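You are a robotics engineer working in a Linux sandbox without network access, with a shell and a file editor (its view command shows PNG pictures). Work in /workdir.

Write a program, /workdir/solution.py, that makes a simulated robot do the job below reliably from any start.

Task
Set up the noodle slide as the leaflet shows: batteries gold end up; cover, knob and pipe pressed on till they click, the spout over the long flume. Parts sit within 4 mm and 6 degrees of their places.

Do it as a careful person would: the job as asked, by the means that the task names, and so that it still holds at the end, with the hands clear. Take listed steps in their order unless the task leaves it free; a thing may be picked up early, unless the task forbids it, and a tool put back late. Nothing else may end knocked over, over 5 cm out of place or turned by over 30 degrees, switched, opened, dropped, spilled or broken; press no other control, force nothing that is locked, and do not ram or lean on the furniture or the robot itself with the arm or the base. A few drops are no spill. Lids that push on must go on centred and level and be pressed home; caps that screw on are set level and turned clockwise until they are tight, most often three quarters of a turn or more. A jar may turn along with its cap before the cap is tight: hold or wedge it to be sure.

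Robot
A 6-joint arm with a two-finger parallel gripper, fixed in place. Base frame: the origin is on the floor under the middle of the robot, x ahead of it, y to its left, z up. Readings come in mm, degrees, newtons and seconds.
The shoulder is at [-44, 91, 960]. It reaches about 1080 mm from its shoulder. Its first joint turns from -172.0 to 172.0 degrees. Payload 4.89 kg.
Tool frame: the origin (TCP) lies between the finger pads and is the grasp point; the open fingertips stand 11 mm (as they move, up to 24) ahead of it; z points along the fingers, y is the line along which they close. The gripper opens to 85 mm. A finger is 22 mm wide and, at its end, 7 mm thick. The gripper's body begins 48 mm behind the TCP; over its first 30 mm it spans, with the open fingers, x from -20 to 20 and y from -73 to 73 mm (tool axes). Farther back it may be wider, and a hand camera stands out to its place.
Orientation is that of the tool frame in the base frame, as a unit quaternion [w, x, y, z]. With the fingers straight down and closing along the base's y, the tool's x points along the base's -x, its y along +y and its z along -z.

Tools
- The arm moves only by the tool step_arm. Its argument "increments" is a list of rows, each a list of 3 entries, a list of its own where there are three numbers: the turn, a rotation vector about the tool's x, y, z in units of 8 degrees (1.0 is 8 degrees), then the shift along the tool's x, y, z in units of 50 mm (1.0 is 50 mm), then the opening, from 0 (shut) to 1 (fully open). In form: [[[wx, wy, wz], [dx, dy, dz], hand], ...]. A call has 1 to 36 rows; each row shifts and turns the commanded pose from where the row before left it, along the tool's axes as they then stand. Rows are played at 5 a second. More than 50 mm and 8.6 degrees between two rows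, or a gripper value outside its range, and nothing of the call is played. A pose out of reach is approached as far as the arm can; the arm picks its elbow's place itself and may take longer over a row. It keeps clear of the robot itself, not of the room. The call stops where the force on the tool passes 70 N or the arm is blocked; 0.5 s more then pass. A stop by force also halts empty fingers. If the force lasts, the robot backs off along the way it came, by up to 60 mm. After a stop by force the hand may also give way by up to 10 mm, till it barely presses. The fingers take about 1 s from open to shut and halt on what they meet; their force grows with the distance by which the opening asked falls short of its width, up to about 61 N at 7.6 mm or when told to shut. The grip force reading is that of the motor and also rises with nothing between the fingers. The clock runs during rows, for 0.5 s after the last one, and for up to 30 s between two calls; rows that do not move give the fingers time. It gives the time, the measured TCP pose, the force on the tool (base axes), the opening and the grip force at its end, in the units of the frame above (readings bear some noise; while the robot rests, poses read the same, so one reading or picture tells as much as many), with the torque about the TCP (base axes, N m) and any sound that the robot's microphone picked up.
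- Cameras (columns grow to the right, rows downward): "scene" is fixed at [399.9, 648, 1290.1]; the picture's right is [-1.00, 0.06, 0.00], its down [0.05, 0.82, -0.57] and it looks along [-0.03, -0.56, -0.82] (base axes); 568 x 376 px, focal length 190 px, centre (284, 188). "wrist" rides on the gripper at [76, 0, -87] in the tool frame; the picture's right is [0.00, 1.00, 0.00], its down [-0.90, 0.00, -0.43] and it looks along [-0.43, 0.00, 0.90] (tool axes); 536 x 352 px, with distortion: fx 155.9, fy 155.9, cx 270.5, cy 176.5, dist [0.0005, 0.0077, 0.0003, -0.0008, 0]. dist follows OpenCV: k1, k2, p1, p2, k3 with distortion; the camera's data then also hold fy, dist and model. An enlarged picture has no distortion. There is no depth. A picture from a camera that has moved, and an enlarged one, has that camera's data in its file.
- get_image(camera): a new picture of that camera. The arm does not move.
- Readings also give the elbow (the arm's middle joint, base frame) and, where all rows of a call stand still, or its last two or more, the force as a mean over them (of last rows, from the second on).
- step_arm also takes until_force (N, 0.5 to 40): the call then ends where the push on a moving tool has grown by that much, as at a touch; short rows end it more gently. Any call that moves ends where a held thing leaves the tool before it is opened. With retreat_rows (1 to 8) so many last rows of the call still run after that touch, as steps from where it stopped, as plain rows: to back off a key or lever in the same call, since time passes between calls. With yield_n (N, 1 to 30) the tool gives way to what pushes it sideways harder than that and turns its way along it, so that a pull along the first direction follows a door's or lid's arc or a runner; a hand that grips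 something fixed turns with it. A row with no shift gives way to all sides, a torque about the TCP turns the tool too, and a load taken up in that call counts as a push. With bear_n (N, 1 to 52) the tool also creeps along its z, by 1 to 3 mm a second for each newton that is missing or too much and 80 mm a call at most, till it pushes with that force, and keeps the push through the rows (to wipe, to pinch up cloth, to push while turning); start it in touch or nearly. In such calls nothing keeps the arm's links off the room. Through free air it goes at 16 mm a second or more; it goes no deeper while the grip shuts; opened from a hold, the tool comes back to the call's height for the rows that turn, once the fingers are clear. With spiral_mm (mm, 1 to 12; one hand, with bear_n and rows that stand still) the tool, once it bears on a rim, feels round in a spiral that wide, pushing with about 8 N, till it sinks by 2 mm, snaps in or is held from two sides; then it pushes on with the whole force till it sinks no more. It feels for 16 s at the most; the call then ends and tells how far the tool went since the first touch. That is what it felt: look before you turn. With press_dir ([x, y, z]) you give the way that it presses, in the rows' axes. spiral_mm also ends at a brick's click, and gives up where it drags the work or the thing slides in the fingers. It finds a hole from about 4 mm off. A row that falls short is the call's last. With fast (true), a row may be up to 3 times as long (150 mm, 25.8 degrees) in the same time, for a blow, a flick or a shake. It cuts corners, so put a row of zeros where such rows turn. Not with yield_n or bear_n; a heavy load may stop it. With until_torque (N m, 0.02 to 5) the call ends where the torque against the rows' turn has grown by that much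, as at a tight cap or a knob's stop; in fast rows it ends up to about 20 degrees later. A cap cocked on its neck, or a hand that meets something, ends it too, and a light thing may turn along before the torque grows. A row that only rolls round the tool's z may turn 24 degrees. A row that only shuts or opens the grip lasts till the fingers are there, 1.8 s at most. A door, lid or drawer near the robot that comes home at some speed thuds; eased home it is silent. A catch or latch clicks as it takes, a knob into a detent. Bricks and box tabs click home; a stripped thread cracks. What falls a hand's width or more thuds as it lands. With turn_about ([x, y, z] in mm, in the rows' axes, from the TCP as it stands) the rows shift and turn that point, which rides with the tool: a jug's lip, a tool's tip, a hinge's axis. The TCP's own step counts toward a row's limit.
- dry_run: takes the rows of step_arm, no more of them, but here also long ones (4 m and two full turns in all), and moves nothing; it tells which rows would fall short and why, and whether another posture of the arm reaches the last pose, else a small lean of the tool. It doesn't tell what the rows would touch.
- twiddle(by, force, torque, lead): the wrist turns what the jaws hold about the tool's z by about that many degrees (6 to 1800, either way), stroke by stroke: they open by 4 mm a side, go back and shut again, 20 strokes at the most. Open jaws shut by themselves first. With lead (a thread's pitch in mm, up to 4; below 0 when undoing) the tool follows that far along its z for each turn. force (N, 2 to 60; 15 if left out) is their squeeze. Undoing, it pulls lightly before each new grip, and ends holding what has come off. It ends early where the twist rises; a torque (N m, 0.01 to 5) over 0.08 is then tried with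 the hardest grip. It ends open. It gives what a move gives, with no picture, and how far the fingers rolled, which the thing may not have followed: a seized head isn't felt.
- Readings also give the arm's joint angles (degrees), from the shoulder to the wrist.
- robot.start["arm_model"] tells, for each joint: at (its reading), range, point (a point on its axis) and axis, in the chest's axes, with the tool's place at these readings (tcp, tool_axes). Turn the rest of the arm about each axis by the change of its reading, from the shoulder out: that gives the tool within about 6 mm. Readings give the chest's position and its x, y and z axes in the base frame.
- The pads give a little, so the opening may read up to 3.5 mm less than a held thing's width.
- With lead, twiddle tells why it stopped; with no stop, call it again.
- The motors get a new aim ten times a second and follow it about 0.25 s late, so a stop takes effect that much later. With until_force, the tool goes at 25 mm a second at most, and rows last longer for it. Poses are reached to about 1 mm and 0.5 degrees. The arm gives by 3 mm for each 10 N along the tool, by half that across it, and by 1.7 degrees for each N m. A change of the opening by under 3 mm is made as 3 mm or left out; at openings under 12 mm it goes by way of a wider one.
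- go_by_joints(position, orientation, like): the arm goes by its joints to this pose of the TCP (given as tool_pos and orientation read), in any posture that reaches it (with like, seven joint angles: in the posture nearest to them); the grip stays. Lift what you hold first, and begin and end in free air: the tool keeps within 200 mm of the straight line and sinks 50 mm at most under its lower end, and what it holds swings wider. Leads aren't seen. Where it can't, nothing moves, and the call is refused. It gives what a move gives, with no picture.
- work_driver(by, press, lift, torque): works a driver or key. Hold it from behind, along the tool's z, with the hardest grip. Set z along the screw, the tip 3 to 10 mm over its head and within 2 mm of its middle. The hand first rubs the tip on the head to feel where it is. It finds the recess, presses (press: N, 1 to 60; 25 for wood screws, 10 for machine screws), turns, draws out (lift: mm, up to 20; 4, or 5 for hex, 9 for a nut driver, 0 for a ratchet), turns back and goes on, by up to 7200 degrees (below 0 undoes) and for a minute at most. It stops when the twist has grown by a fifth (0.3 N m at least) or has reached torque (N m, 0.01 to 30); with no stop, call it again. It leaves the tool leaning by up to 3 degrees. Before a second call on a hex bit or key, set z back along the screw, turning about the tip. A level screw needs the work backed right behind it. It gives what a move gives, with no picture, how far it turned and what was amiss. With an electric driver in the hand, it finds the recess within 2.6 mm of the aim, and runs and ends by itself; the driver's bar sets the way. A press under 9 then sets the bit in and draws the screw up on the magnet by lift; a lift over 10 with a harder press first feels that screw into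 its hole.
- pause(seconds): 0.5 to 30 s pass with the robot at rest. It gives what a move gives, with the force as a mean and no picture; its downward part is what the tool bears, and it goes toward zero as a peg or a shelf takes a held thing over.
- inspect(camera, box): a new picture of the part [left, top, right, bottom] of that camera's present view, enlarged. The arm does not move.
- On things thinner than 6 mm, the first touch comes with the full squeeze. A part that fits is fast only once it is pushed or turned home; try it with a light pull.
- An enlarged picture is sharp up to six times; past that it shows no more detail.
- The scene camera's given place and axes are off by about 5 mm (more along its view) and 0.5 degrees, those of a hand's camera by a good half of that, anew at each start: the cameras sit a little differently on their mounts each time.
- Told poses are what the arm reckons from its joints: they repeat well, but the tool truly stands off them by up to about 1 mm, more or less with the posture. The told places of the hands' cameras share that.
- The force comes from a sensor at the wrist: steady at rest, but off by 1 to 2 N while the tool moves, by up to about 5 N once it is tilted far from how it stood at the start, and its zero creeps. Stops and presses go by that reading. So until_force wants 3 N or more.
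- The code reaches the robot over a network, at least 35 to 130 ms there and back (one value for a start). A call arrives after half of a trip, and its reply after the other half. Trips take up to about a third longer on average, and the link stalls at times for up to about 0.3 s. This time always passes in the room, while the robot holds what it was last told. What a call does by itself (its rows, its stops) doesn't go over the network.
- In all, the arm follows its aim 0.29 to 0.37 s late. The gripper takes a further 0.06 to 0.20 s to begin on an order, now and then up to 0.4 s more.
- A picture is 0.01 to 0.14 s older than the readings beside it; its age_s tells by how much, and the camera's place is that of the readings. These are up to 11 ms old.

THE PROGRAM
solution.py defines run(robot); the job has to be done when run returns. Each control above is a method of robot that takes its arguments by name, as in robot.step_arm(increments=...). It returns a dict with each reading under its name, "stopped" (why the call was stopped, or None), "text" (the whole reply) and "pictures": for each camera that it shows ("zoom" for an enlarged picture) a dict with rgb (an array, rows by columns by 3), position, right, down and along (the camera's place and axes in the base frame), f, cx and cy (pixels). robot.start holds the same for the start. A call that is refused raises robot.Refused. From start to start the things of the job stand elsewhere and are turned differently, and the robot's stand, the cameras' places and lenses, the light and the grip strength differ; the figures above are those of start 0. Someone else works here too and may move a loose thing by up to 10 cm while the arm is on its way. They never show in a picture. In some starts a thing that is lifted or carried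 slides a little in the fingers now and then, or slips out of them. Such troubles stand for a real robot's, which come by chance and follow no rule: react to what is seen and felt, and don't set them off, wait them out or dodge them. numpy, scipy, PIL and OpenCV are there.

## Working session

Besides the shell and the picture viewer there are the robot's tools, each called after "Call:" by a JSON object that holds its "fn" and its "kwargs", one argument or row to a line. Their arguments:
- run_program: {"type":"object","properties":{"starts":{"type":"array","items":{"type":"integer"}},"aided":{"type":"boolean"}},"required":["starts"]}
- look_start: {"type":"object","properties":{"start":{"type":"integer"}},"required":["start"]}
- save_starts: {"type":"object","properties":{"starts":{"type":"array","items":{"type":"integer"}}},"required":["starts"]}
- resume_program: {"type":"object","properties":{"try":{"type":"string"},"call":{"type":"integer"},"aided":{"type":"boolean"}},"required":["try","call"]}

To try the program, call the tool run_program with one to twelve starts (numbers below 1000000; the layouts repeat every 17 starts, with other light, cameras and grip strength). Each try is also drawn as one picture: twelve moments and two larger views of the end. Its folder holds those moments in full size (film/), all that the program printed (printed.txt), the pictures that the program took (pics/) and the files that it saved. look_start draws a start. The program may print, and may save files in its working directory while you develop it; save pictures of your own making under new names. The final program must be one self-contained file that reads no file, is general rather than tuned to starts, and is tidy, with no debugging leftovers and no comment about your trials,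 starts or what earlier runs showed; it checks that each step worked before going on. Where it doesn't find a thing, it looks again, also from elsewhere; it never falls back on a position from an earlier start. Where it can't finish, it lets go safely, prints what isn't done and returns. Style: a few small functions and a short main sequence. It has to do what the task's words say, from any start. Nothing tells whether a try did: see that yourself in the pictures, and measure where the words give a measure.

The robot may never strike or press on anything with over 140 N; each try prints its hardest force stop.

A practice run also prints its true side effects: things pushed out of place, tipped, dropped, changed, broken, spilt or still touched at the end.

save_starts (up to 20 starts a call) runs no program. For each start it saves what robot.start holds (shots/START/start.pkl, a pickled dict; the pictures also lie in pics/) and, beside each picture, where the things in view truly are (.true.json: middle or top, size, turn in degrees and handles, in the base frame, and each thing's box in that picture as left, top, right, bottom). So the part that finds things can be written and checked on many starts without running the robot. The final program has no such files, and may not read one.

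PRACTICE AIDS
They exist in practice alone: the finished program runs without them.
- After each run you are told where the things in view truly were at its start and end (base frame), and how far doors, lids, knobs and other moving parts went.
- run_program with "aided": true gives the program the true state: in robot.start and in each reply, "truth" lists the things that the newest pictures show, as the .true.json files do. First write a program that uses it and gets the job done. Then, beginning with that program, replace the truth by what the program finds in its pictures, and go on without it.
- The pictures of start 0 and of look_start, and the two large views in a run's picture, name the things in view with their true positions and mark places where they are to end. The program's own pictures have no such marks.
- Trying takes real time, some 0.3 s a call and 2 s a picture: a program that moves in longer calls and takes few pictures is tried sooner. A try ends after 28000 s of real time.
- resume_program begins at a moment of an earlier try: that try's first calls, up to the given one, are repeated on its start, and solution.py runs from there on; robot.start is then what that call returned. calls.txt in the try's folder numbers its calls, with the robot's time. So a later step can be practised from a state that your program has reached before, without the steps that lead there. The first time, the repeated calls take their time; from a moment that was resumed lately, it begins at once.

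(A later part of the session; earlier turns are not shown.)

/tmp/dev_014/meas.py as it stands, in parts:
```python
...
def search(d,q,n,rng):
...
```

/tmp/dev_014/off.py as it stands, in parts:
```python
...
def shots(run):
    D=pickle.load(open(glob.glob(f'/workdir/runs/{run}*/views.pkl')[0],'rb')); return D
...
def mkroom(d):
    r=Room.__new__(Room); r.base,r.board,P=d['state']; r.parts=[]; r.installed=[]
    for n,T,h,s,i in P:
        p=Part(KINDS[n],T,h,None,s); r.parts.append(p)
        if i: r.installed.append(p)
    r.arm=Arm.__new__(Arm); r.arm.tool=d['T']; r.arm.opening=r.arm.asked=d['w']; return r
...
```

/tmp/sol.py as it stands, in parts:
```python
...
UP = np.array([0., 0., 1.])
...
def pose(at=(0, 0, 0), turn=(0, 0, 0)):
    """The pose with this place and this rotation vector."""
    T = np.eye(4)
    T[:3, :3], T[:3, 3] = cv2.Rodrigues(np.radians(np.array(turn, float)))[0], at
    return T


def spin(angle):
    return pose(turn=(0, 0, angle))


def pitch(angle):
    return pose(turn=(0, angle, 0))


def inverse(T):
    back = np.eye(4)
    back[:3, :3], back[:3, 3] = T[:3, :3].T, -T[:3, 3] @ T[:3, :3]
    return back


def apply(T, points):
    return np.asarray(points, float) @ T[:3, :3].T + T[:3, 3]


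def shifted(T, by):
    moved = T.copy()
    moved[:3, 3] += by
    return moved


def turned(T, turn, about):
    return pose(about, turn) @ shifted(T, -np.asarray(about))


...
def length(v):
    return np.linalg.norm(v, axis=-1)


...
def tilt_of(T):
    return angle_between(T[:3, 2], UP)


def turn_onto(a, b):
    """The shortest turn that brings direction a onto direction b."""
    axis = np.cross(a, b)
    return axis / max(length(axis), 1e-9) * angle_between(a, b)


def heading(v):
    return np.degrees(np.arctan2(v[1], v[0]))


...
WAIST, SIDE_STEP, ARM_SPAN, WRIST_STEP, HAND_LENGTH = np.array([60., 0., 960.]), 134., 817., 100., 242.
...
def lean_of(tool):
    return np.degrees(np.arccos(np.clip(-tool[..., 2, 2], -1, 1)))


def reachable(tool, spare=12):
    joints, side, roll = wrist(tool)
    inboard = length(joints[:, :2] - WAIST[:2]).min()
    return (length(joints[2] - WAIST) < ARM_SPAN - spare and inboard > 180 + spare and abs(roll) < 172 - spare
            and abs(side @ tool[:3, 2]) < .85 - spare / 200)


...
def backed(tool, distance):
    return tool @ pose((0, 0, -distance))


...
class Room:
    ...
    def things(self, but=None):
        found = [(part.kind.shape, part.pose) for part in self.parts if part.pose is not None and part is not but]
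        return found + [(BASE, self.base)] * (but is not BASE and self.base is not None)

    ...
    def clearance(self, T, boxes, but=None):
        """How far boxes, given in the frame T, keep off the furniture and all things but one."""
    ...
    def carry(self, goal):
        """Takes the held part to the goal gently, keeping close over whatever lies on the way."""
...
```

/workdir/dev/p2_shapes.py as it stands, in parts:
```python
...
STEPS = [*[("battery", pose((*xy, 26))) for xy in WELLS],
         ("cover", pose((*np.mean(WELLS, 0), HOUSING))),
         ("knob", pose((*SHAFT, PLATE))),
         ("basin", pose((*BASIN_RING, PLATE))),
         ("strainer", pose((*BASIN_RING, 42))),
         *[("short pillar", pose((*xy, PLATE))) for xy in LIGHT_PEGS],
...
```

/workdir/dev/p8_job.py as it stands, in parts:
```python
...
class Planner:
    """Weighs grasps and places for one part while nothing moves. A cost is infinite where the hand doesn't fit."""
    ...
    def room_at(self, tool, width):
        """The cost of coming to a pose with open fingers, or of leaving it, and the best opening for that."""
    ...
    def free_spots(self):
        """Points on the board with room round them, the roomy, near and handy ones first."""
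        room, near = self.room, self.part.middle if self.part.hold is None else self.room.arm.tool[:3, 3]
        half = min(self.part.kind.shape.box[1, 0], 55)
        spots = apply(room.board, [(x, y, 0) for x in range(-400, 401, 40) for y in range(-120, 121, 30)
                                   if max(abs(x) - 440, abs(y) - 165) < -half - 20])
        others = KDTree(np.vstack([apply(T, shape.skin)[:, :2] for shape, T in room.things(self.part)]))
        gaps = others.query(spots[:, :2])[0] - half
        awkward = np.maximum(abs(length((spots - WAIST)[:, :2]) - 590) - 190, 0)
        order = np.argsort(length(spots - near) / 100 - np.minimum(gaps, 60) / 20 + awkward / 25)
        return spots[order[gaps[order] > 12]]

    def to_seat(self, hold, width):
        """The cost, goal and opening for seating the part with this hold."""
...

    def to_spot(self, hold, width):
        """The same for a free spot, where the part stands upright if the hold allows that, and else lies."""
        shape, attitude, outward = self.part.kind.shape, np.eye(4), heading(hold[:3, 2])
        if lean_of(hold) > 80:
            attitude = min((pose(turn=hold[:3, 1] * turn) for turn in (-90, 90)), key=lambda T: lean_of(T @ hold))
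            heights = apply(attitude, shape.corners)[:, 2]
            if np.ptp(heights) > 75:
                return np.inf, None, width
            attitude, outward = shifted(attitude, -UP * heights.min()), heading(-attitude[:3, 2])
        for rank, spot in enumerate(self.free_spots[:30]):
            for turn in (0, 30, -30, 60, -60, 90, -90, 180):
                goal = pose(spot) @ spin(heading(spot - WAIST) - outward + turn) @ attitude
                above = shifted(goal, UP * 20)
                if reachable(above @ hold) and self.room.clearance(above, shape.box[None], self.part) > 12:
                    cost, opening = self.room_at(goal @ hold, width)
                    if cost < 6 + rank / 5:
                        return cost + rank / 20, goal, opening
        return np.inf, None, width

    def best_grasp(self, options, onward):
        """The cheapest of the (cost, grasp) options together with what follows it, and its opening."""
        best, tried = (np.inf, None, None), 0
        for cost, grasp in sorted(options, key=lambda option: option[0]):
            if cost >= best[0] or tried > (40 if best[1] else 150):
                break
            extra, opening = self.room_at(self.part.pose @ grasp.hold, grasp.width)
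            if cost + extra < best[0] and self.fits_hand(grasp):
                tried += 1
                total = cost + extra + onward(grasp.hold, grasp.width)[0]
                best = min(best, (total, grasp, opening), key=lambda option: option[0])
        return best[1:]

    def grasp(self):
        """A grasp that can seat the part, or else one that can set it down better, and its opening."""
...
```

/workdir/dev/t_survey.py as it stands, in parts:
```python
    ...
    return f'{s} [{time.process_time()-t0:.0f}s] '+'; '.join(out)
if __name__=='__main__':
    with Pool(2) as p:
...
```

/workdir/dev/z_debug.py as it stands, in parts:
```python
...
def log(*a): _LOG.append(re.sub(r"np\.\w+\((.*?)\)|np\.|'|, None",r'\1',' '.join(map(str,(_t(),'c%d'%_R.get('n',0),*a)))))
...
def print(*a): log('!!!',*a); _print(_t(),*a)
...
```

Call:
{"fn": "run_program", "kwargs": {
  "starts": [35,44,47,38,46,49,50,52]
}}

```text
start 35: the program ran to its end; ended at 832 s after 342 calls; force stops 0; side effects: none; picture: runs/015_start35/film.png
truly, at the start (base frame, mm): noodle slide base middle [635.0, 300.0, 776.0], turned -90.0 degrees; pump battery middle [503.0, 87.0, 767.0], turned 160.0 degrees; dipping cup middle [755.0, 62.0, 765.0], turned -90.0 degrees; tall pillar middle [763.0, 522.0, 800.0], turned -90.0 degrees; short pillar middle [476.0, 458.0, 771.0], turned -162.0 degrees; pump battery middle [481.0, -17.0, 767.0], turned 57.0 degrees; dipping cup middle [665.0, 62.0, 765.0], turned -90.0 degrees; tall pillar middle [701.0, 522.0, 800.0], turned -90.0 degrees; short pillar middle [577.0, 522.0, 771.0], turned -90.0 degrees; noodle basin middle [760.0, -74.0, 766.0], turned -92.0 degrees; noodle strainer middle [590.0, -68.0,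 760.0], turned -90.0 degrees; short flume middle [622.0, 618.0, 770.0], turned 180.0 degrees; long flume middle [741.0, 714.0, 772.0], turned -23.0 degrees; battery cover middle [585.0, 40.0, 755.0], turned 164.0 degrees; flow knob middle [454.0, -85.0, 743.0], turned -78.0 degrees; spout pipe middle [518.0, 528.0, 750.0], turned -82.0 degrees
truly, at the end (base frame, mm): noodle slide base middle [635.0, 300.0, 776.0], turned -90.0 degrees; dipping cup middle [755.0, 62.0, 765.0], turned -90.0 degrees; tall pillar middle [763.0, 522.0, 800.0], turned -90.0 degrees; short pillar middle [476.0, 458.0, 771.0], turned -162.0 degrees; dipping cup middle [665.0, 62.0, 765.0], turned -90.0 degrees; tall pillar middle [701.0, 522.0, 800.0], turned -90.0 degrees; short pillar middle [577.0, 522.0, 771.0], turned -90.0 degrees; noodle basin middle [760.0, -74.0, 766.0], turned -92.0 degrees; noodle strainer middle [590.0, -68.0, 760.0], turned -90.0 degrees; short flume middle [622.0, 618.0, 770.0], turned 180.0 degrees; long flume middle [741.0, 714.0, 772.0], turned -23.0 degrees; battery cover middle [661.0, 434.0, 811.0], turned -90.0 degrees; flow knob middle [508.0, 58.0, 755.0], turned -82.0 degrees; spout pipe middle [518.0, 528.0, 750.0], turned -82.0 degrees; pastry board middle [635.0, 300.0, 736.0], turned -90.0 degrees
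 832 Stopped, as the knob couldn't be put in its place. Not done: knob, basin, strainer, short pillar, short pillar, tall pillar, tall pillar, short flume, long flume, pipe, cup, cup.
cpu 240, 108 pictures

start 44: the program ran to its end; ended at 1340 s after 561 calls; force stops 0; side effects: none; picture: runs/015_start44/film.png
truly, at the start (base frame, mm): noodle slide base middle [535.0, 200.0, 776.0], turned -90.0 degrees; pump battery middle [433.0, -17.0, 767.0], turned -8.0 degrees; dipping cup middle [655.0, -38.0, 765.0], turned -90.0 degrees; tall pillar middle [663.0, 422.0, 800.0], turned -90.0 degrees; short pillar middle [383.0, 422.0, 771.0], turned 95.0 degrees; pump battery middle [387.0, 29.0, 767.0], turned 104.0 degrees; dipping cup middle [565.0, -38.0, 765.0], turned -90.0 degrees; tall pillar middle [601.0, 422.0, 800.0], turned -90.0 degrees; short pillar middle [420.0, 412.0, 771.0], turned 91.0 degrees; noodle basin middle [656.0, -161.0, 766.0], turned -83.0 degrees; noodle strainer middle [490.0, -168.0, 760.0], turned -90.0 degrees; short flume middle [584.0, 483.0, 770.0], turned 5.0 degrees; long flume middle [570.0, 662.0, 766.0], turned 41.0 degrees; battery cover middle [483.0, -40.0, 755.0], turned -90.0 degrees; flow knob middle [403.0, -150.0, 751.0], turned -90.0 degrees; spout pipe middle [351.0, 295.0, 760.0], turned -2.0 degrees
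truly, at the end (base frame, mm): noodle slide base middle [535.0, 200.0, 776.0], turned -90.0 degrees; dipping cup middle [463.0, 69.0, 781.0], turned -109.0 degrees; tall pillar middle [610.0, 155.0, 816.0], turned -119.0 degrees; short pillar middle [556.0, 154.0, 787.0], turned 74.0 degrees; dipping cup middle [463.0, 140.0, 781.0], turned -34.0 degrees; tall pillar middle [610.0, 260.0, 816.0], turned -102.0 degrees; short pillar middle [598.0, 92.0, 787.0], turned 59.0 degrees; noodle basin middle [491.0, 240.0, 782.0], turned -35.0 degrees; noodle strainer middle [491.0, 240.0, 802.0], turned -49.0 degrees; short flume middle [570.0, 133.0, 834.0], turned 124.0 degrees; long flume middle [611.0, 194.0, 893.0], turned -90.0 degrees; battery cover middle [562.0, 334.0, 811.0], turned -91.0 degrees; flow knob middle [535.0, 60.0, 767.0], turned -58.0 degrees; spout pipe middle [613.0, 327.0, 873.0], turned -92.0 degrees; pastry board middle [535.0, 200.0, 736.0], turned -90.0 degrees
 515 strainer: the strainer isn't where it was
1340 The noodle slide is set up.
cpu 304, 186 pictures

start 47: the program ran to its end; ended at 1275 s after 532 calls; force stops 0; side effects: none; picture: runs/015_start47/film.png
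truly, at the start (base frame, mm): noodle slide base middle [691.0, 165.0, 776.0], turned -85.0 degrees; pump battery middle [530.0, 31.0, 767.0], turned 169.0 degrees; dipping cup middle [807.0, -91.0, 765.0], turned -90.0 degrees; tall pillar middle [811.0, 369.0, 800.0], turned -90.0 degrees; short pillar middle [557.0, 373.0, 771.0], turned -41.0 degrees; pump battery middle [551.0, -120.0, 767.0], turned -150.0 degrees; dipping cup middle [717.0, -91.0, 765.0], turned -90.0 degrees; tall pillar middle [749.0, 369.0, 800.0], turned -90.0 degrees; short pillar middle [642.0, 372.0, 771.0], turned 28.0 degrees; noodle basin middle [780.0, -218.0, 766.0], turned -90.0 degrees; noodle strainer middle [643.0, -222.0, 760.0], turned -90.0 degrees; short flume middle [778.0, 433.0, 770.0], turned -178.0 degrees; long flume middle [667.0, 604.0, 766.0], turned 52.0 degrees; battery cover middle [635.0, -94.0, 755.0], turned -90.0 degrees; flow knob middle [550.0, -186.0, 751.0], turned 173.0 degrees; spout pipe middle [541.0, 442.0, 752.0], turned 75.0 degrees
truly, at the end (base frame, mm): noodle slide base middle [691.0, 165.0, 776.0], turned -85.0 degrees; dipping cup middle [629.0, 29.0, 781.0], turned -109.0 degrees; tall pillar middle [769.0, 127.0, 816.0], turned -115.0 degrees; short pillar middle [716.0, 121.0, 787.0], turned -64.0 degrees; dipping cup middle [624.0, 99.0, 781.0], turned -36.0 degrees; tall pillar middle [761.0, 231.0, 816.0], turned -103.0 degrees; short pillar middle [762.0, 63.0, 787.0], turned 15.0 degrees; noodle basin middle [643.0, 202.0, 782.0], turned -54.0 degrees; noodle strainer middle [644.0, 201.0, 802.0], turned -56.0 degrees; short flume middle [730.0, 102.0, 834.0], turned 128.0 degrees; long flume middle [767.0, 165.0, 893.0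], turned -85.0 degrees; battery cover middle [706.0, 301.0, 811.0], turned -86.0 degrees; flow knob middle [702.0, 26.0, 767.0], turned -156.0 degrees; spout pipe middle [758.0, 299.0, 873.0], turned -85.0 degrees; pastry board middle [685.0, 146.0, 736.0], turned -90.0 degrees
1126 cup: the cup has moved
1137 cup: the cup isn't where it was
1275 The noodle slide is set up.
cpu 289, 178 pictures

start 38: the program ran to its end; ended at 1338 s after 542 calls; force stops 0; side effects: none; picture: runs/015_start38/film.png
truly, at the start (base frame, mm): noodle slide base middle [585.0, 300.0, 776.0], turned -90.0 degrees; pump battery middle [441.0, 124.0, 767.0], turned 160.0 degrees; dipping cup middle [699.0, 44.0, 765.0], turned 75.0 degrees; tall pillar middle [713.0, 522.0, 800.0], turned -90.0 degrees; short pillar middle [551.0, 522.0, 771.0], turned -61.0 degrees; pump battery middle [484.0, 90.0, 767.0], turned -88.0 degrees; dipping cup middle [604.0, 55.0, 765.0], turned -29.0 degrees; tall pillar middle [651.0, 522.0, 800.0], turned -90.0 degrees; short pillar middle [428.0, 516.0, 771.0], turned 87.0 degrees; noodle basin middle [677.0, -65.0, 766.0], turned -90.0 degrees; noodle strainer middle [540.0, -68.0, 760.0], turned -90.0 degrees; short flume middle [655.0, 597.0, 770.0], turned 12.0 degrees; long flume middle [543.0, 725.0, 772.0], turned 166.0 degrees; battery cover middle [533.0, 60.0, 755.0], turned -90.0 degrees; flow knob middle [470.0, 46.0, 751.0], turned -165.0 degrees; spout pipe middle [418.0, 337.0, 751.0], turned -2.0 degrees
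truly, at the end (base frame, mm): noodle slide base middle [585.0, 299.0, 776.0], turned -90.0 degrees; dipping cup middle [512.0, 166.0, 781.0], turned 119.0 degrees; tall pillar middle [659.0, 254.0, 816.0], turned -113.0 degrees; short pillar middle [646.0, 191.0, 787.0], turned -111.0 degrees; dipping cup middle [512.0, 239.0, 781.0], turned 23.0 degrees; tall pillar middle [660.0, 359.0, 816.0], turned -103.0 degrees; short pillar middle [605.0, 254.0, 787.0], turned 64.0 degrees; noodle basin middle [541.0, 339.0, 782.0], turned -48.0 degrees; noodle strainer middle [540.0, 339.0, 802.0], turned -50.0 degrees; short flume middle [618.0, 234.0, 834.0], turned 123.0 degrees; long flume middle [659.0, 293.0, 893.0], turned -90.0 degrees; battery cover middle [611.0, 433.0, 811.0], turned -91.0 degrees; flow knob middle [584.0, 159.0, 767.0], turned -146.0 degrees; spout pipe middle [662.0, 426.0, 873.0], turned -94.0 degrees; pastry board middle [585.0, 300.0, 736.0], turned -90.0 degrees
1338 The noodle slide is set up.
cpu 279, 183 pictures

start 46: the program ran to its end; ended at 1297 s after 536 calls; force stops 0; side effects: none; picture: runs/015_start46/film.png
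truly, at the start (base frame, mm): noodle slide base middle [530.0, 151.0, 776.0], turned -90.0 degrees; pump battery middle [405.0, -74.0, 767.0], turned -90.0 degrees; dipping cup middle [650.0, -87.0, 765.0], turned -90.0 degrees; tall pillar middle [657.0, 373.0, 800.0], turned -90.0 degrees; short pillar middle [381.0, 284.0, 771.0], turned -123.0 degrees; pump battery middle [406.0, -134.0, 767.0], turned -90.0 degrees; dipping cup middle [554.0, -77.0, 765.0], turned 120.0 degrees; tall pillar middle [595.0, 373.0, 800.0], turned -90.0 degrees; short pillar middle [515.0, 386.0, 771.0], turned -79.0 degrees; noodle basin middle [623.0, -214.0, 766.0], turned -90.0 degrees; noodle strainer middle [486.0, -217.0, 760.0], turned -90.0 degrees; short flume middle [614.0, 451.0, 770.0], turned -169.0 degrees; long flume middle [527.0, 546.0, 772.0], turned -180.0 degrees; battery cover middle [478.0, -89.0, 755.0], turned -90.0 degrees; flow knob middle [379.0, -177.0, 751.0], turned -5.0 degrees; spout pipe middle [446.0, 338.0, 755.0], turned -95.0 degrees
truly, at the end (base frame, mm): noodle slide base middle [530.0, 151.0, 776.0], turned -90.0 degrees; dipping cup middle [459.0, 19.0, 781.0], turned -107.0 degrees; tall pillar middle [605.0, 106.0, 816.0], turned -118.0 degrees; short pillar middle [551.0, 105.0, 787.0], turned -150.0 degrees; dipping cup middle [458.0, 90.0, 781.0], turned -175.0 degrees; tall pillar middle [605.0, 211.0, 816.0], turned -104.0 degrees; short pillar middle [593.0, 43.0, 787.0], turned 162.0 degrees; noodle basin middle [485.0, 190.0, 782.0], turned -50.0 degrees; noodle strainer middle [486.0, 190.0, 802.0], turned -31.0 degrees; short flume middle [565.0, 84.0, 834.0], turned 124.0 degrees; long flume middle [605.0, 145.0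, 893.0], turned -90.0 degrees; battery cover middle [556.0, 285.0, 811.0], turned -90.0 degrees; flow knob middle [530.0, 11.0, 767.0], turned 41.0 degrees; spout pipe middle [608.0, 278.0, 873.0], turned -89.0 degrees; pastry board middle [530.0, 151.0, 736.0], turned -90.0 degrees
 194 battery: the battery has moved
 206 battery: the battery isn't where it was
1296 The noodle slide is set up.
cpu 282, 179 pictures

start 49: the program ran to its end; ended at 1200 s after 511 calls; force stops 0; side effects: none; picture: runs/015_start49/film.png
truly, at the start (base frame, mm): noodle slide base middle [585.0, 150.0, 776.0], turned -90.0 degrees; pump battery middle [443.0, -58.0, 767.0], turned -28.0 degrees; dipping cup middle [705.0, -88.0, 765.0], turned -90.0 degrees; tall pillar middle [713.0, 372.0, 800.0], turned -90.0 degrees; short pillar middle [445.0, 377.0, 771.0], turned 134.0 degrees; pump battery middle [435.0, 2.0, 767.0], turned 76.0 degrees; dipping cup middle [556.0, -92.0, 765.0], turned -45.0 degrees; tall pillar middle [651.0, 372.0, 800.0], turned -90.0 degrees; short pillar middle [527.0, 372.0, 771.0], turned -90.0 degrees; noodle basin middle [677.0, -215.0, 766.0], turned -90.0 degrees; noodle strainer middle [540.0, -218.0, 760.0], turned -90.0 degrees; short flume middle [517.0, 474.0, 770.0], turned 174.0 degrees; long flume middle [583.0, 545.0, 772.0], turned 180.0 degrees; battery cover middle [405.0, 145.0, 750.0], turned -89.0 degrees; flow knob middle [434.0, -179.0, 751.0], turned -91.0 degrees; spout pipe middle [404.0, 298.0, 750.0], turned 141.0 degrees
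truly, at the end (base frame, mm): noodle slide base middle [585.0, 150.0, 776.0], turned -90.0 degrees; dipping cup middle [512.0, 19.0, 781.0], turned -110.0 degrees; tall pillar middle [660.0, 105.0, 816.0], turned -112.0 degrees; short pillar middle [606.0, 104.0, 787.0], turned 65.0 degrees; dipping cup middle [512.0, 90.0, 781.0], turned 17.0 degrees; tall pillar middle [660.0, 210.0, 816.0], turned -99.0 degrees; short pillar middle [647.0, 41.0, 787.0], turned -127.0 degrees; noodle basin middle [541.0, 190.0, 782.0], turned -56.0 degrees; noodle strainer middle [540.0, 189.0, 802.0], turned -45.0 degrees; short flume middle [619.0, 83.0, 834.0], turned 124.0 degrees; long flume middle [660.0, 144.0, 893.0], turned -90.0 degrees; battery cover middle [611.0, 284.0, 811.0], turned -90.0 degrees; flow knob middle [585.0, 10.0, 767.0], turned -54.0 degrees; spout pipe middle [663.0, 277.0, 873.0], turned -90.0 degrees; pastry board middle [585.0, 150.0, 736.0], turned -90.0 degrees; noodle slide leaflet middle [868.0, 168.0, 863.0], turned -90.0 degrees
1200 The noodle slide is set up.
cpu 278, 171 pictures

start 50: the program ran to its end; ended at 1138 s after 498 calls; force stops 0; side effects: none; picture: runs/015_start50/film.png
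truly, at the start (base frame, mm): noodle slide base middle [631.0, 256.0, 776.0], turned -90.0 degrees; pump battery middle [470.0, 206.0, 767.0], turned -15.0 degrees; dipping cup middle [752.0, 18.0, 765.0], turned -90.0 degrees; tall pillar middle [758.0, 479.0, 800.0], turned -90.0 degrees; short pillar middle [634.0, 478.0, 771.0], turned -90.0 degrees; pump battery middle [508.0, -30.0, 767.0], turned -90.0 degrees; dipping cup middle [662.0, 18.0, 765.0], turned -90.0 degrees; tall pillar middle [696.0, 478.0, 800.0], turned -90.0 degrees; short pillar middle [584.0, 455.0, 771.0], turned 137.0 degrees; noodle basin middle [725.0, -109.0, 766.0], turned -90.0 degrees; noodle strainer middle [588.0, -113.0, 760.0], turned -90.0 degrees; short flume middle [650.0, 575.0, 770.0], turned 170.0 degrees; long flume middle [654.0, 700.0, 769.0], turned -25.0 degrees; battery cover middle [580.0, 15.0, 755.0], turned -90.0 degrees; flow knob middle [481.0, 98.0, 751.0], turned 118.0 degrees; spout pipe middle [505.0, 495.0, 817.0], turned 90.0 degrees
truly, at the end (base frame, mm): noodle slide base middle [631.0, 256.0, 776.0], turned -90.0 degrees; dipping cup middle [559.0, 124.0, 781.0], turned -119.0 degrees; tall pillar middle [706.0, 211.0, 816.0], turned -105.0 degrees; short pillar middle [694.0, 148.0, 787.0], turned -66.0 degrees; dipping cup middle [559.0, 195.0, 781.0], turned -35.0 degrees; tall pillar middle [706.0, 316.0, 816.0], turned -93.0 degrees; short pillar middle [652.0, 210.0, 787.0], turned 120.0 degrees; noodle basin middle [585.0, 295.0, 782.0], turned -48.0 degrees; noodle strainer middle [586.0, 296.0, 802.0], turned -41.0 degrees; short flume middle [665.0, 189.0, 834.0], turned 124.0 degrees; long flume middle [706.0, 251.0, 893.0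], turned -90.0 degrees; battery cover middle [656.0, 390.0, 811.0], turned 90.0 degrees; flow knob middle [632.0, 116.0, 767.0], turned 119.0 degrees; spout pipe middle [708.0, 384.0, 873.0], turned -89.0 degrees; pastry board middle [631.0, 256.0, 736.0], turned -90.0 degrees
 347 knob: the knob has moved
1138 The noodle slide is set up.
cpu 251, 170 pictures

start 52: the program ran to its end; ended at 663 s after 273 calls; force stops 0; side effects: none; picture: runs/015_start52/film.png
truly, at the start (base frame, mm): noodle slide base middle [635.0, 300.0, 776.0], turned -90.0 degrees; pump battery middle [503.0, 87.0, 767.0], turned 160.0 degrees; dipping cup middle [755.0, 62.0, 765.0], turned -90.0 degrees; tall pillar middle [763.0, 522.0, 800.0], turned -90.0 degrees; short pillar middle [476.0, 458.0, 771.0], turned -162.0 degrees; pump battery middle [481.0, -17.0, 767.0], turned 57.0 degrees; dipping cup middle [665.0, 62.0, 765.0], turned -90.0 degrees; tall pillar middle [701.0, 522.0, 800.0], turned -90.0 degrees; short pillar middle [577.0, 522.0, 771.0], turned -90.0 degrees; noodle basin middle [760.0, -74.0, 766.0], turned -91.0 degrees; noodle strainer middle [590.0, -68.0, 760.0], turned -90.0 degrees; short flume middle [622.0, 618.0, 770.0], turned -180.0 degrees; long flume middle [740.0, 714.0, 772.0], turned -23.0 degrees; battery cover middle [585.0, 40.0, 755.0], turned 164.0 degrees; flow knob middle [454.0, -84.0, 743.0], turned -78.0 degrees; spout pipe middle [518.0, 528.0, 750.0], turned -82.0 degrees
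truly, at the end (base frame, mm): noodle slide base middle [635.0, 300.0, 776.0], turned -90.0 degrees; pump battery middle [490.0, 56.0, 755.0], turned 97.0 degrees; dipping cup middle [755.0, 62.0, 765.0], turned -90.0 degrees; tall pillar middle [763.0, 522.0, 800.0], turned -90.0 degrees; short pillar middle [476.0, 458.0, 771.0], turned -162.0 degrees; pump battery middle [661.0, 449.0, 793.0], turned 97.0 degrees; dipping cup middle [665.0, 62.0, 765.0], turned -90.0 degrees; tall pillar middle [701.0, 522.0, 800.0], turned -90.0 degrees; short pillar middle [577.0, 522.0, 771.0], turned -90.0 degrees; noodle basin middle [760.0, -74.0, 766.0], turned -91.0 degrees; noodle strainer middle [590.0, -68.0, 760.0], turned -90.0 degrees; short flume middle [622.0, 618.0, 770.0], turned -180.0 degrees; long flume middle [740.0, 714.0, 772.0], turned -23.0 degrees; battery cover middle [585.0, 40.0, 755.0], turned 164.0 degrees; flow knob middle [454.0, -84.0, 743.0], turned -78.0 degrees; spout pipe middle [518.0, 528.0, 750.0], turned -82.0 degrees
 203 battery: the arm stopped in row 8: the held thing left the tool; the commanded pose is now the measured one
 254 battery: the arm stopped in row 10: the held thing left the tool; the commanded pose is now the measured one
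 663 Stopped, as the battery couldn't be put in its place. Not done: battery, cover, knob, basin, strainer, short pillar, short pillar, tall pillar, tall pillar, short flume, long flume, pipe, cup, cup.
cpu 212, 91 pictures
```

```bash
cd /workdir; sed -n '44,80p' runs/015_start35/log.txt | cut -c1-150; echo; sed -n '26,62p' runs/015_start52/log.txt | cut -c1-150; grep -n "pipe" -A3 runs/015_start38/log.txt | tail -32 | cut -c1-170
```

```text
 318 c129    heard snap F [-1.5, -0.1, 22.2]
 323 c132 press_home (cover, True) [0s v45]
 335 c138 check_base (True_, share 0.94, ([634.8, 301.3, 743.5], yaw -89.8 tilt 0.0)) [0s v48]
 335 c138 locate (cover, share 0.98, [0.2, 0.3]) [0s v45]
 346 c144 best_match (knob, (0.96, [454.3, -83.2, 744.2], yaw -173.0 tilt 84.6)) [3s v51]
 346 c144 locate (knob, share 0.58, [305.1, 84.6]) [3s v48]
 371 c149 pick (knob, share 0.88, lean 5 slant 90 roll -28 w 26.0) [11s v51]
 375 c151 measure_hold (True_, share 0.95, [0.3, -1.4, -0.7], [-0.0, 1.3, -0.2]) [0s v52]
 378 c153    touch at -0.8 F [0.0, 1.0, 1.0]
 378 c153 lower (True_, 0, [0.0, -0.0, -0.8], lean 2) [0s v53]
 393 c161 best_match (knob, (0.95, [506.5, 61.5, 755.7], yaw -55.3 tilt 90.6)) [3s v56]
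 393 c161 locate (knob, share 0.48, [163.4, 90.6]) [3s v53]
 413 c166 pick (knob, share 0.92, lean 1 slant 90 roll -16 w 25.2) [8s v56]
 415 c168 measure_hold (True_, share 0.94, [-0.1, -1.1, 0.3], [0.0, -0.8, -0.2]) [0s v57]
 419 c170    touch at -0.5 F [0.0, -0.0, 1.0]
 419 c170 lower (True_, 0, [-0.2, -0.0, -0.4], lean 1) [0s v58]
 433 c178 best_match (knob, (0.93, [506.7, 59.1, 756.1], yaw -63.4 tilt 90.4)) [3s v61]
 433 c178 locate (knob, share 0.44, [164.6, 90.4]) [3s v58]
 454 c183 pick (knob, share 0.93, lean 2 slant 90 roll -17 w 25.6) [8s v61]
 456 c185 measure_hold (True_, share 0.90, [0.7, -0.7, 0.1], [-0.0, -0.9, -0.2]) [0s v62]
 459 c187    touch at -0.4 F [0.0, 0.0, 2.0]
 459 c187 lower (True_, 0, [0.3, 0.1, -0.4], lean 1) [0s v63]
 473 c195 best_match (knob, (0.93, [506.8, 59.1, 756.3], yaw -50.2 tilt 90.9)) [3s v66]
 473 c195 locate (knob, share 0.46, [164.5, 90.9]) [3s v63]
 493 c200 pick (knob, share 0.93, lean 2 slant 90 roll -17 w 25.6) [8s v66]
 495 c202 measure_hold (True_, share 0.95, [0.7, -1.2, -0.2], [-0.0, -1.3, -0.1]) [0s v67]
 499 c204    touch at -0.6 F [0.0, 0.0, 1.0]
 499 c204 lower (True_, 0, [0.0, 0.2, -0.7], lean 1) [0s v68]
 513 c212 best_match (knob, (0.93, [506.6, 59.5, 756.4], yaw -48.1 tilt 90.8)) [3s v71]
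 513 c212 locate (knob, share 0.48, [164.5, 90.9]) [4s v68]
 535 c217 pick (knob, share 0.93, lean 1 slant 90 roll -17 w 25.6) [9s v71]
 538 c219 measure_hold (True_, share 0.82, [1.1, -1.9, -1.3], [-0.0, -1.0, -0.2]) [0s v72]
 541 c221    touch at -1.3 F [0.0, 0.0, 1.0]
 541 c221 lower (True_, 0, [0.3, 0.0, -1.3], lean 1) [0s v73]
 555 c229 best_match (knob, (0.93, [506.2, 60.0, 756.0], yaw -16.2 tilt 90.7)) [3s v76]
 555 c229 locate (knob, share 0.45, [164.5, 90.7]) [3s v73]
 577 c234 pick (knob, share 0.93, lean 1 slant 90 roll -17 w 25.6) [9s v76]

 184 c67 best_match (battery, (0.81, [502.5, 86.6, 767.3], yaw -49.7 tilt 0.0)) [2s v30]
 184 c67 locate (battery, share 0.80, [367.7, 0.0]) [2s v27]
 198 c72 pick (battery, share 0.78, lean 0 slant 0 roll 3 w 25.6) [2s v30]
 203 c73    stop stopped in row 8: the held thing left the tool; the commanded pose is now the measured one 
 203 c73 !!! battery: the arm stopped in row 8: the held thing left the tool; the commanded pose is now the measured one
 218 c82 best_match (battery, (0.93, [487.9, 110.6, 756.0], yaw -73.2 tilt 89.7)) [2s v34]
 230 c88 best_match (battery, (0.92, [488.3, 110.7, 756.3], yaw 99.4 tilt 90.2)) [2s v37]
 230 c88 locate (battery, share 0.91, [353.9, 90.2]) [3s v34]
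 251 c93 pick (battery, share 0.90, lean 1 slant 90 roll -31 w 25.6) [9s v37]
 254 c94    stop stopped in row 10: the held thing left the tool; the commanded pose is now the measured one 
 254 c94 !!! battery: the arm stopped in row 10: the held thing left the tool; the commanded pose is now the measured one
 269 c103 best_match (battery, (0.93, [491.4, 56.3, 756.4], yaw 92.1 tilt 90.2)) [2s v41]
 282 c109 best_match (battery, (0.95, [491.3, 56.8, 756.4], yaw 95.0 tilt 90.2)) [2s v44]
 282 c109 locate (battery, share 0.95, [400.2, 90.2]) [3s v41]
 300 c114 pick (battery, share 0.94, lean 4 slant 90 roll -21 w 25.6) [7s v44]
 302 c116 measure_hold (True_, share 0.87, [0.5, 0.1, -0.6], [0.0, -0.4, 0.0]) [0s v45]
 306 c118    touch at -0.3 F [0.0, 0.0, 1.0]
 306 c118 lower (True_, 0, [0.2, 0.1, -0.3], lean 1) [0s v46]
 320 c126 best_match (battery, (0.95, [490.0, 55.5, 756.7], yaw 97.8 tilt 89.9)) [2s v49]
 320 c126 locate (battery, share 0.93, [401.9, 89.9]) [2s v46]
 340 c131 pick (battery, share 0.95, lean 5 slant 90 roll -15 w 25.9) [8s v49]
 342 c133 measure_hold (True_, share 0.88, [1.1, 0.5, -0.9], [0.0, -0.1, 0.1]) [0s v50]
 345 c135    touch at 3.2 F [-0.0, 0.0, 2.0]
 345 c135 lower (True_, 0, [0.5, 0.1, 3.2], lean 0) [0s v51]
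 359 c143 best_match (battery, (0.95, [489.3, 56.2, 756.3], yaw 96.9 tilt 89.9)) [2s v54]
 359 c143 locate (battery, share 0.94, [401.7, 89.9]) [3s v51]
 379 c148 pick (battery, share 0.95, lean 1 slant 90 roll -18 w 25.6) [8s v54]
 381 c150 measure_hold (True_, share 0.87, [0.8, -0.1, -0.5], [0.0, -0.1, -0.2]) [0s v55]
 384 c152    touch at -0.6 F [0.0, -0.0, 1.0]
 384 c152 lower (True_, 0, [-0.1, -0.3, -0.5], lean 0) [0s v56]
 398 c160 best_match (battery, (0.96, [489.9, 55.9, 756.3], yaw 99.0 tilt 89.8)) [2s v59]
 398 c160 locate (battery, share 0.95, [401.7, 89.8]) [3s v56]
 418 c165 pick (battery, share 0.93, lean 4 slant 90 roll -21 w 25.6) [9s v59]
 420 c167 measure_hold (True_, share 0.87, [1.1, 0.0, -0.3], [-0.0, -0.0, 0.1]) [0s v60]
 424 c169    touch at -0.1 F [0.0, -0.0, 1.0]
 424 c169 lower (True_, 0, [0.4, -0.3, 0.0], lean 0) [0s v61]
 438 c177 best_match (battery, (0.95, [490.2, 55.2, 756.3], yaw -82.9 tilt 90.0)) [2s v64]
9-  80 c37 best_match (short pillar, (0.82, [551.0, 521.5, 772.5], yaw -89.3 tilt 0.0)) [4s v18]
--
143: 965 c403 best_match (pipe, (0.95, [418.0, 336.5, 752.1], yaw -2.3 tilt 92.1)) [3s v141]
144: 965 c403 locate (pipe, share 0.95, [310.1, 92.1]) [4s v138]
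145:1006 c408 pick (pipe, share 0.93, lean 28 slant 75 roll -61 w 22.0) [44s v141]
146-1020 c411 measure_hold (True_, share 0.73, [0.1, 0.5, -0.2], [0.1, -0.6, 0.4]) [0s v142]
147-1024 c413    touch at 1.0 F [2.0, -2.0, -1.0]
148-1024 c413 lower (True_, 0, [0.4, 0.2, 0.8], lean 74) [0s v143]
149:1040 c421 best_match (pipe, (0.92, [492.7, -78.3, 818.0], yaw -97.2 tilt 0.0)) [6s v146]
150:1040 c421 locate (pipe, share 0.91, [533.8, 6.6]) [7s v143]
151:1057 c426 pick (pipe, share 0.87, lean 0 slant 0 roll -88 w 22.0) [1s v146]
152-1070 c430 measure_hold (True_, share 0.67, [-1.5, -0.1, -0.0], [-0.2, 1.2, -0.2]) [0s v147]
153-1070 c431 check_base (True_, share 0.84, ([583.8, 298.9, 742.8], yaw -90.4 tilt 0.0)) [0s v149]
154-1074 c433    touch at 9.0 F [0.0, 1.0, -0.0]
--
157:1110 c443 locate (pipe, share 0.93, [1.7, 5.1]) [0s v149]
158:1124 c448 pick (pipe, share 0.92, lean 0 slant 0 roll -39 w 22.0) [2s v152]
159-1128 c450 measure_hold (True_, share 0.78, [-0.8, -0.3, 0.5], [-0.2, 0.5, -0.2]) [0s v153]
160-1128 c451 check_base (True_, share 0.80, ([583.9, 299.0, 742.8], yaw -90.5 tilt 0.0)) [0s v155]
161-1132 c453    touch at 9.1 F [0.0, 0.0, -1.0]
--
164:1167 c463 locate (pipe, share 0.92, [1.8, 3.1]) [0s v155]
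165-1188 c478    heard snap F [-1.0, 0.2, 16.4]
166:1192 c480 press_home (pipe, True) [0s v158]
167-1204 c486 check_base (True_, share 0.81, ([583.6, 299.1, 742.8], yaw -90.5 tilt 0.0)) [0s v161]
168:1204 c486 locate (pipe, share 0.93, [0.5, 3.3]) [0s v158]
169-1217 c492 best_match (cup, (0.74, [604.0, 54.5, 766.0], yaw -7.7 tilt 0.0)) [3s v164]
170-1217 c492 locate (cup, share 0.74, [207.8, 0.0]) [3s v161]
171-1234 c497 pick (cup, share 0.58, lean 0 slant 0 roll -1 w 55.3) [5s v164]
--
188:1338 c542 review [(basin, [1.1, 0.1], True), (strainer, [1.3, 0.2], True), (long flu, [0.5, 0.4], True), (short fl, [0.8, 0.7], True), (pipe, [0.8, 3.4], True), (tall
189-1338 c542 !!! The noodle slide is set up.
```

```bash
cd /workdir; sed -n 151,168p runs/015_start38/log.txt | cut -c1-200; for d in runs/01[345]_*; do python3 - $d <<'E'
import sys,re
L=open(sys.argv[1]+'/log.txt').read().split('\n')
idx=[i for i,l in enumerate(L) if 'pick (pipe' in l]
if idx:
    out=[]
    for l in L[idx[0]:]:
        if 'cup' in l: break
        if 'sank' in l or 'stop' in l: out.append('SPIRAL')
        if 'touch at' in l: out.append('t'+l.split()[4])
        m=re.search(r'locate \(pipe, share \S+ \[(.*?), (.*?)\]',l)
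        if m and float(m[1])<30: out.append(f'[{m[1]},{m[2]}]')
        if 'measure_hold' in l: out.append('hold'+l[l.index('[')-1:l.rindex('])')+1].replace(' ',''))
        if 'press_home' in l: out.append('press')
    print(sys.argv[1][5:],' '.join(out)[-210:])
E
done
```

```text
1057 c426 pick (pipe, share 0.87, lean 0 slant 0 roll -88 w 22.0) [1s v146]
1070 c430 measure_hold (True_, share 0.67, [-1.5, -0.1, -0.0], [-0.2, 1.2, -0.2]) [0s v147]
1070 c431 check_base (True_, share 0.84, ([583.8, 298.9, 742.8], yaw -90.4 tilt 0.0)) [0s v149]
1074 c433    touch at 9.0 F [0.0, 1.0, -0.0]
1092 c434 lower (True_, 12, [-0.6, 0.3, 0.3], lean 2) [0s v149]
1110 c443 check_base (True_, share 0.87, ([583.6, 299.0, 742.8], yaw -90.5 tilt 0.0)) [0s v152]
1110 c443 locate (pipe, share 0.93, [1.7, 5.1]) [0s v149]
1124 c448 pick (pipe, share 0.92, lean 0 slant 0 roll -39 w 22.0) [2s v152]
1128 c450 measure_hold (True_, share 0.78, [-0.8, -0.3, 0.5], [-0.2, 0.5, -0.2]) [0s v153]
1128 c451 check_base (True_, share 0.80, ([583.9, 299.0, 742.8], yaw -90.5 tilt 0.0)) [0s v155]
1132 c453    touch at 9.1 F [0.0, 0.0, -1.0]
1149 c454 lower (True_, 12, [1.0, -0.3, 1.1], lean 1) [0s v155]
1167 c463 check_base (True_, share 0.85, ([583.5, 299.1, 742.9], yaw -90.5 tilt 0.0)) [0s v158]
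1167 c463 locate (pipe, share 0.92, [1.8, 3.1]) [0s v155]
1188 c478    heard snap F [-1.0, 0.2, 16.4]
1192 c480 press_home (pipe, True) [0s v158]
1204 c486 check_base (True_, share 0.81, ([583.6, 299.1, 742.8], yaw -90.5 tilt 0.0)) [0s v161]
1204 c486 locate (pipe, share 0.93, [0.5, 3.3]) [0s v158]
014_start34 hold[1.7,-0.4,-1.2],[0.1,-0.0,-0.1] hold[0.5,0.5,1.0],[0.3,0.6,0.2] [2.1,6.1] hold[-0.1,-1.4,-0.5],[-0.5,-0.0,-0.1] [2.0,0.3] press [0.8,0.0]
014_start36 hold[-1.2,0.7,-0.2],[0.3,0.0,0.1] hold[0.0,-0.9,1.2],[-0.4,0.2,-0.2] [1.7,0.3] press [0.6,0.4]
014_start37 hold[1.9,-0.1,0.1],[0.1,0.4,-0.1] hold[-1.4,0.2,0.6],[0.1,0.4,-0.0] [1.6,0.5] press [0.7,0.6]
014_start39 hold[0.8,0.2,0.7],[-0.1,-0.1,0.1] hold[-1.5,0.1,0.5],[0.0,0.6,-0.0] [1.6,0.6] press [0.4,0.5]
014_start40 hold[-3.2,0.4,-4.7],[0.2,-0.3,0.2] hold[-2.4,0.3,-3.6],[0.3,-0.2,0.2] hold[-1.6,-0.4,0.6],[-0.4,0.6,-0.3] [1.5,0.2] press [0.4,0.1]
014_start41 hold[0.5,-0.2,0.0],[0.1,0.2,-0.1] hold[-1.0,-0.2,0.8],[-0.1,0.4,0.0] [1.6,0.4] press [0.7,0.5]
014_start42 hold[-1.3,-0.2,0.6],[-0.1,0.1,0.0] [1.6,3.9] hold[-0.6,0.6,0.5],[0.2,0.4,-0.1] [1.6,0.4] press [0.5,0.4]
014_start43 hold[1.5,-0.5,-0.9],[0.0,-0.2,-0.5] hold[-2.3,-0.5,0.8],[-0.2,0.0,-0.0] [1.6,2.4] press [0.2,2.4]
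014_start48 hold[1.7,-0.1,-1.1],[-0.0,-0.1,-0.0] hold[0.7,0.5,0.9],[-0.3,0.0,0.2] [1.6,0.3] press [0.7,0.3]
015_start38 hold[0.1,0.5,-0.2],[0.1,-0.6,0.4] t1.0 hold[-1.5,-0.1,-0.0],[-0.2,1.2,-0.2] t9.0 [1.7,5.1] hold[-0.8,-0.3,0.5],[-0.2,0.5,-0.2] t9.1 [1.8,3.1] press [0.5,3.3]
015_start44 hold[-0.8,0.6,-0.1],[0.1,0.7,0.3] t0.3 hold[0.4,-0.4,0.9],[-0.1,0.0,-0.1] t2.8 [2.0,4.3] hold[-0.0,-0.3,0.2],[-0.3,0.5,-0.1] t2.2 [1.8,5.8] hold[-0.7,-0.9,-0.0],[-0.5,0.5,-0.2] t2.2 [1.9,1.7] press [0.6,1.8]
015_start46 hold[-2.7,0.1,-0.5],[-0.1,0.2,0.1] hold[-1.9,0.4,0.7],[-0.2,0.1,0.2] t0.3 hold[-2.2,-0.0,-5.1],[0.0,0.9,0.1] t3.0 [1.8,1.0] press [0.9,0.9]
015_start47 hold[1.9,-0.6,-0.2],[0.1,-0.3,-0.4] t0.6 hold[0.7,-1.1,0.7],[-0.5,0.1,-0.1] t2.5 [1.6,0.1] press [0.5,0.1]
015_start49 hold[1.1,-0.1,0.0],[-0.1,-0.2,0.1] t0.3 hold[1.2,-0.7,1.0],[-0.2,0.5,0.0] t2.7 [1.7,0.2] press [0.7,0.2]
015_start50 hold[0.7,-0.3,0.9],[0.1,-0.2,-0.2] t2.4 [1.6,0.3] press [0.4,0.3]
```

```bash
cd /workdir/dev; python3 - <<'E'
def sub(f,a,b):
    s=open(f).read(); assert s.count(a)==1,(f,a,s.count(a)); open(f,'w').write(s.replace(a,b))
s=open('p8_job.py').read()
a=s.index('    def to_spot'); b=s.index('    def best_grasp')
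s=s[:a]+'''    def can_stand_up(self, goal, hold, width):
        """Whether the hand could come to a part that lies at the goal from halfway between its top and above."""
        tool = goal @ hold
        tool = turned(tool, turn_onto(tool[:3, 2], -UP - goal[:3, 2]), apply(tool, UP * 15))
        return self.room_at(backed(tool, 12), width)[0] < np.inf

    def to_spot(self, hold, width):
        """The same for a free spot, where the part stands upright if the hold allows that, and else lies."""
        shape, attitude, lies = self.part.kind.shape, np.eye(4), lean_of(hold) > 80
        if lies:
            attitude = min((pose(turn=hold[:3, 1] * turn) for turn in (-90, 90)), key=lambda T: lean_of(T @ hold))
            heights = apply(attitude, shape.corners)[:, 2]
            if np.ptp(heights) > 75:
                return np.inf, None, width
            attitude = shifted(attitude, -UP * heights.min())
        outward = heading(-attitude[:3, 2] if lies else hold[:3, 2])
        for rank, spot in enumerate(self.free_spots[:30]):
            for turn in (0, 30, -30, 60, -60, 90, -90, 135, -135, 180):
                goal = pose(spot) @ spin(heading(spot - WAIST) - outward + turn) @ attitude
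                above = shifted(goal, UP * 20)
                if reachable(above @ hold) and self.room.clearance(above, shape.box[None], self.part) > 12:
                    cost, opening = self.room_at(goal @ hold, width)
                    if cost < 6 + rank / 5 and (not lies or self.can_stand_up(goal, hold, width)):
                        return cost + rank / 20, goal, opening
        return np.inf, None, width

'''+s[b:]
open('p8_job.py','w').write(s)
sub('p8_job.py','- 590) - 190, 0)','- 610) - 130, 0)')
E
export OMP_NUM_THREADS=1; cat > t_chain.py <<'E'
# plans pick / set-down chains for parts that lie anywhere
from off import *
import cProfile
def chain(room,p,seat):
    out=[]; p.seat=seat
    for k in range(5):
        g,o=Planner(room,p).grasp(); tool=p.pose@g.hold
        p.hold,p.pose=g.hold,None; room.arm.tool=tool; room.arm.opening=g.width; P=Planner(room,p)
        c,goal,_=P.to_seat(g.hold,g.width); how='seat'
        if c==np.inf: c,goal,_=P.to_spot(g.hold,g.width); how='spot'
        room.arm.move=lambda *a,**k: None
        room.carry(shifted(goal@g.hold,UP*(20+p.kind.lead*(how=='seat'))))
        out.append('w%.0f s%d l%.0f>%s'%(g.width,g.slant,lean_of(tool),'SEAT' if how=='seat' else '(%.0f,%.0f)t%.0f'%(*goal[:2,3],tilt_of(goal))))
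        p.hold,p.pose=None,goal
        if how=='seat': return out
    return out+['LOOP']
def state_for(D,name):
    i=[i for i,d in enumerate(D) if d['tag']=='locate '+name][0]; return mkroom(D[i])
if __name__=='__main__':
  rng=np.random.default_rng(int(sys.argv[1])); runs=['015_start44','015_start47','015_start38','015_start49','015_start50']; DD={r:shots(r) for r in runs}
  for name in sys.argv[3:]:
    name=name.replace('_',' ')
    for n in range(int(sys.argv[2])):
        run=runs[rng.integers(len(runs))]; room=state_for(DD[run],name)
        p=[q for q in room.parts if q.kind.name==name and q not in room.installed][0]; seat=[s for k,s in STEPS if k==name][0]
        for _ in range(300):
            lie=[l for l in p.kind.lies if l[0]!=20][rng.integers(len([l for l in p.kind.lies if l[0]!=20]))]
            if lie[0]==0 and rng.random()<.8 or lie[0]>100 and rng.random()<.7: continue
            T=room.board@pose((rng.uniform(-430,430),rng.uniform(-160,150),0))@spin(rng.uniform(0,360))@pitch(lie[0])@spin(lie[1])
            x,y,_=apply(inverse(room.base),T[:3,3]); z=room.board[2,3]+16*(abs(x)<165 and abs(y)<105)
            T=shifted(T,UP*(z-apply(T,p.kind.shape.corners)[:,2].min()))
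            if room.clearance(shifted(T,UP*2),p.kind.shape.box[None],p)>1 or min(KDTree(np.vstack([apply(A,s.skin) for s,A in room.things(p)])).query(apply(shifted(T,UP*2),p.kind.shape.skin))[0])>1.5: break
        p.pose=T; t=time.process_time(); m=p.middle
        try: r=' '.join(chain(room,p,seat))
        except Trouble as e: r='FAIL '+str(e)
        print(name,run[-2:],lie,m.round().tolist(),'r%.0f'%length((m-WAIST)[:2]),r,'%.0fs'%(time.process_time()-t),flush=True)
E
(python3 t_chain.py 1 12 battery knob > /tmp/c1.txt &  python3 t_chain.py 2 8 cover short_pillar cup > /tmp/c2.txt; wait); cat /tmp/c1.txt /tmp/c2.txt
```

```text
Still running in the background as job /tmp/bash_jobs.1000/1bfacce01379 (pid 4457).
```

```bash
cat /tmp/c1.txt /tmp/c2.txt
```

```text
battery 38 (90, 0) [462.0, -111.0, 756.0] r417 w26 s90 l0>(465,-21)t90 w26 s60 l30>(465,-21)t0 w26 s0 l0>SEAT 42s
battery 47 (180, 0) [664.0, 316.0, 783.0] r682 FAIL no room to grip the battery 18s
battery 47 (180, 0) [561.0, 132.0, 767.0] r518 FAIL no room to grip the battery 14s
battery 38 (90, 0) [676.0, 197.0, 772.0] r647 w26 s45 l46>(675,99)t0 w26 s0 l0>SEAT 39s
battery 50 (0, 0) [630.0, 247.0, 783.0] r621 w26 s0 l0>SEAT 5s
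battery 44 (0, 0) [620.0, 41.0, 783.0] r561 w26 s0 l0>SEAT 5s
battery 38 (0, 0) [491.0, 487.0, 767.0] r650 w26 s0 l0>SEAT 6s
battery 50 (90, 0) [666.0, 643.0, 756.0] r884 w26 s90 l10>(510,574)t90 w26 s60 l30>(513,14)t0 w26 s0 l0>SEAT 45s
battery 50 (90, 0) [682.0, 612.0, 756.0] r872 w26 s105 l25>(510,614)t90 w26 s60 l30>(513,14)t0 w26 s0 l0>SEAT 32s
battery 44 (0, 0) [627.0, 85.0, 783.0] r573 w26 s0 l0>SEAT 6s
battery 38 (90, 0) [511.0, 640.0, 756.0] r783 w26 s90 l10>(465,619)t90 w26 s90 l0>(465,619)t90 w26 s90 l0>(465,619)t90 w26 s90 l0>(465,619)t90 w26 s90 l0>(465,619)t90 LOOP 116s
battery 47 (90, 0) [656.0, 457.0, 756.0] r751 w26 s60 l31>(563,466)t0 w26 s0 l0>SEAT 25s
knob 50 (180, 0) [773.0, 350.0, 752.0] r795 FAIL no room to grip the knob 15s
knob 47 (0, 0) [829.0, 405.0, 752.0] r870 FAIL no room to grip the knob 41s
cover 50 (90, 0) [536.0, 46.0, 776.0] r478 w36 s45 l45>(543,14)t0 w36 s0 l0>SEAT 2s
cover 49 (90, 90) [609.0, 8.0, 777.0] r549 FAIL no room to grip the cover 44s
cover 47 (90, 90) [620.0, -102.0, 761.0] r569 w66 s60 l30>(597,-94)t0 w36 s0 l0>SEAT 8s
cover 50 (90, 0) [514.0, 588.0, 776.0] r743 w36 s45 l45>(543,14)t0 w36 s0 l0>SEAT 4s
cover 38 (180, 0) [639.0, 301.0, 772.0] r653 FAIL no room to grip the cover 3s
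cover 49 (90, 90) [634.0, 398.0, 761.0] r698 FAIL no room to grip the cover 9s
cover 50 (0, 0) [477.0, 9.0, 756.0] r418 w36 s0 l0>SEAT 1s
cover 38 (0, 0) [442.0, 634.0, 756.0] r740 w36 s0 l0>SEAT 1s
short pillar 47 (0, 0) [547.0, -251.0, 773.0] r548 w24 s0 l0>SEAT 4s
short pillar 47 (90, 0) [574.0, -99.0, 755.0] r524 w24 s60 l30>(597,-94)t0 w24 s0 l0>SEAT 7s
short pillar 38 (0, 0) [671.0, -17.0, 773.0] r611 w24 s0 l0>SEAT 5s
short pillar 49 (90, 0) [733.0, 32.0, 755.0] r673 w24 s60 l31>(705,-210)t0 w24 s0 l0>SEAT 23s
short pillar 47 (90, 0) [775.0, 86.0, 771.0] r720 w24 s60 l30>(597,-94)t0 w24 s0 l0>SEAT 12s
short pillar 38 (90, 0) [458.0, 451.0, 755.0] r601 FAIL no room to grip the short pillar 51s
short pillar 44 (0, 0) [676.0, 527.0, 773.0] r811 w24 s0 l0>SEAT 11s
short pillar 38 (90, 0) [591.0, 233.0, 771.0] r580 w24 s75 l18>(555,-61)t0 w24 s0 l0>SEAT 44s
cup 38 (90, 0) [622.0, -95.0, 771.0] r570 w56 s45 l45>(585,-61)t0 w56 s0 l0>SEAT 10s
cup 47 (180, 0) [683.0, 445.0, 766.0] r766 FAIL no room to grip the cup 13s
cup 49 (90, 0) [425.0, 401.0, 771.0] r542 w56 s60 l30>(495,430)t0 w56 s0 l0>SEAT 12s
cup 38 (180, 0) [509.0, -52.0, 766.0] r452 FAIL no room to grip the cup 4s
cup 49 (0, 0) [570.0, 371.0, 766.0] r631 w56 s0 l0>SEAT 15s
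cup 50 (90, 0) [687.0, 3.0, 771.0] r627 w56 s60 l36>(544,-26)t0 w56 s0 l0>SEAT 24s
cup 44 (0, 0) [424.0, 482.0, 766.0] r604 w56 s0 l0>SEAT 11s
cup 50 (0, 0) [781.0, -143.0, 766.0] r735 w56 s0 l0>SEAT 10s
```

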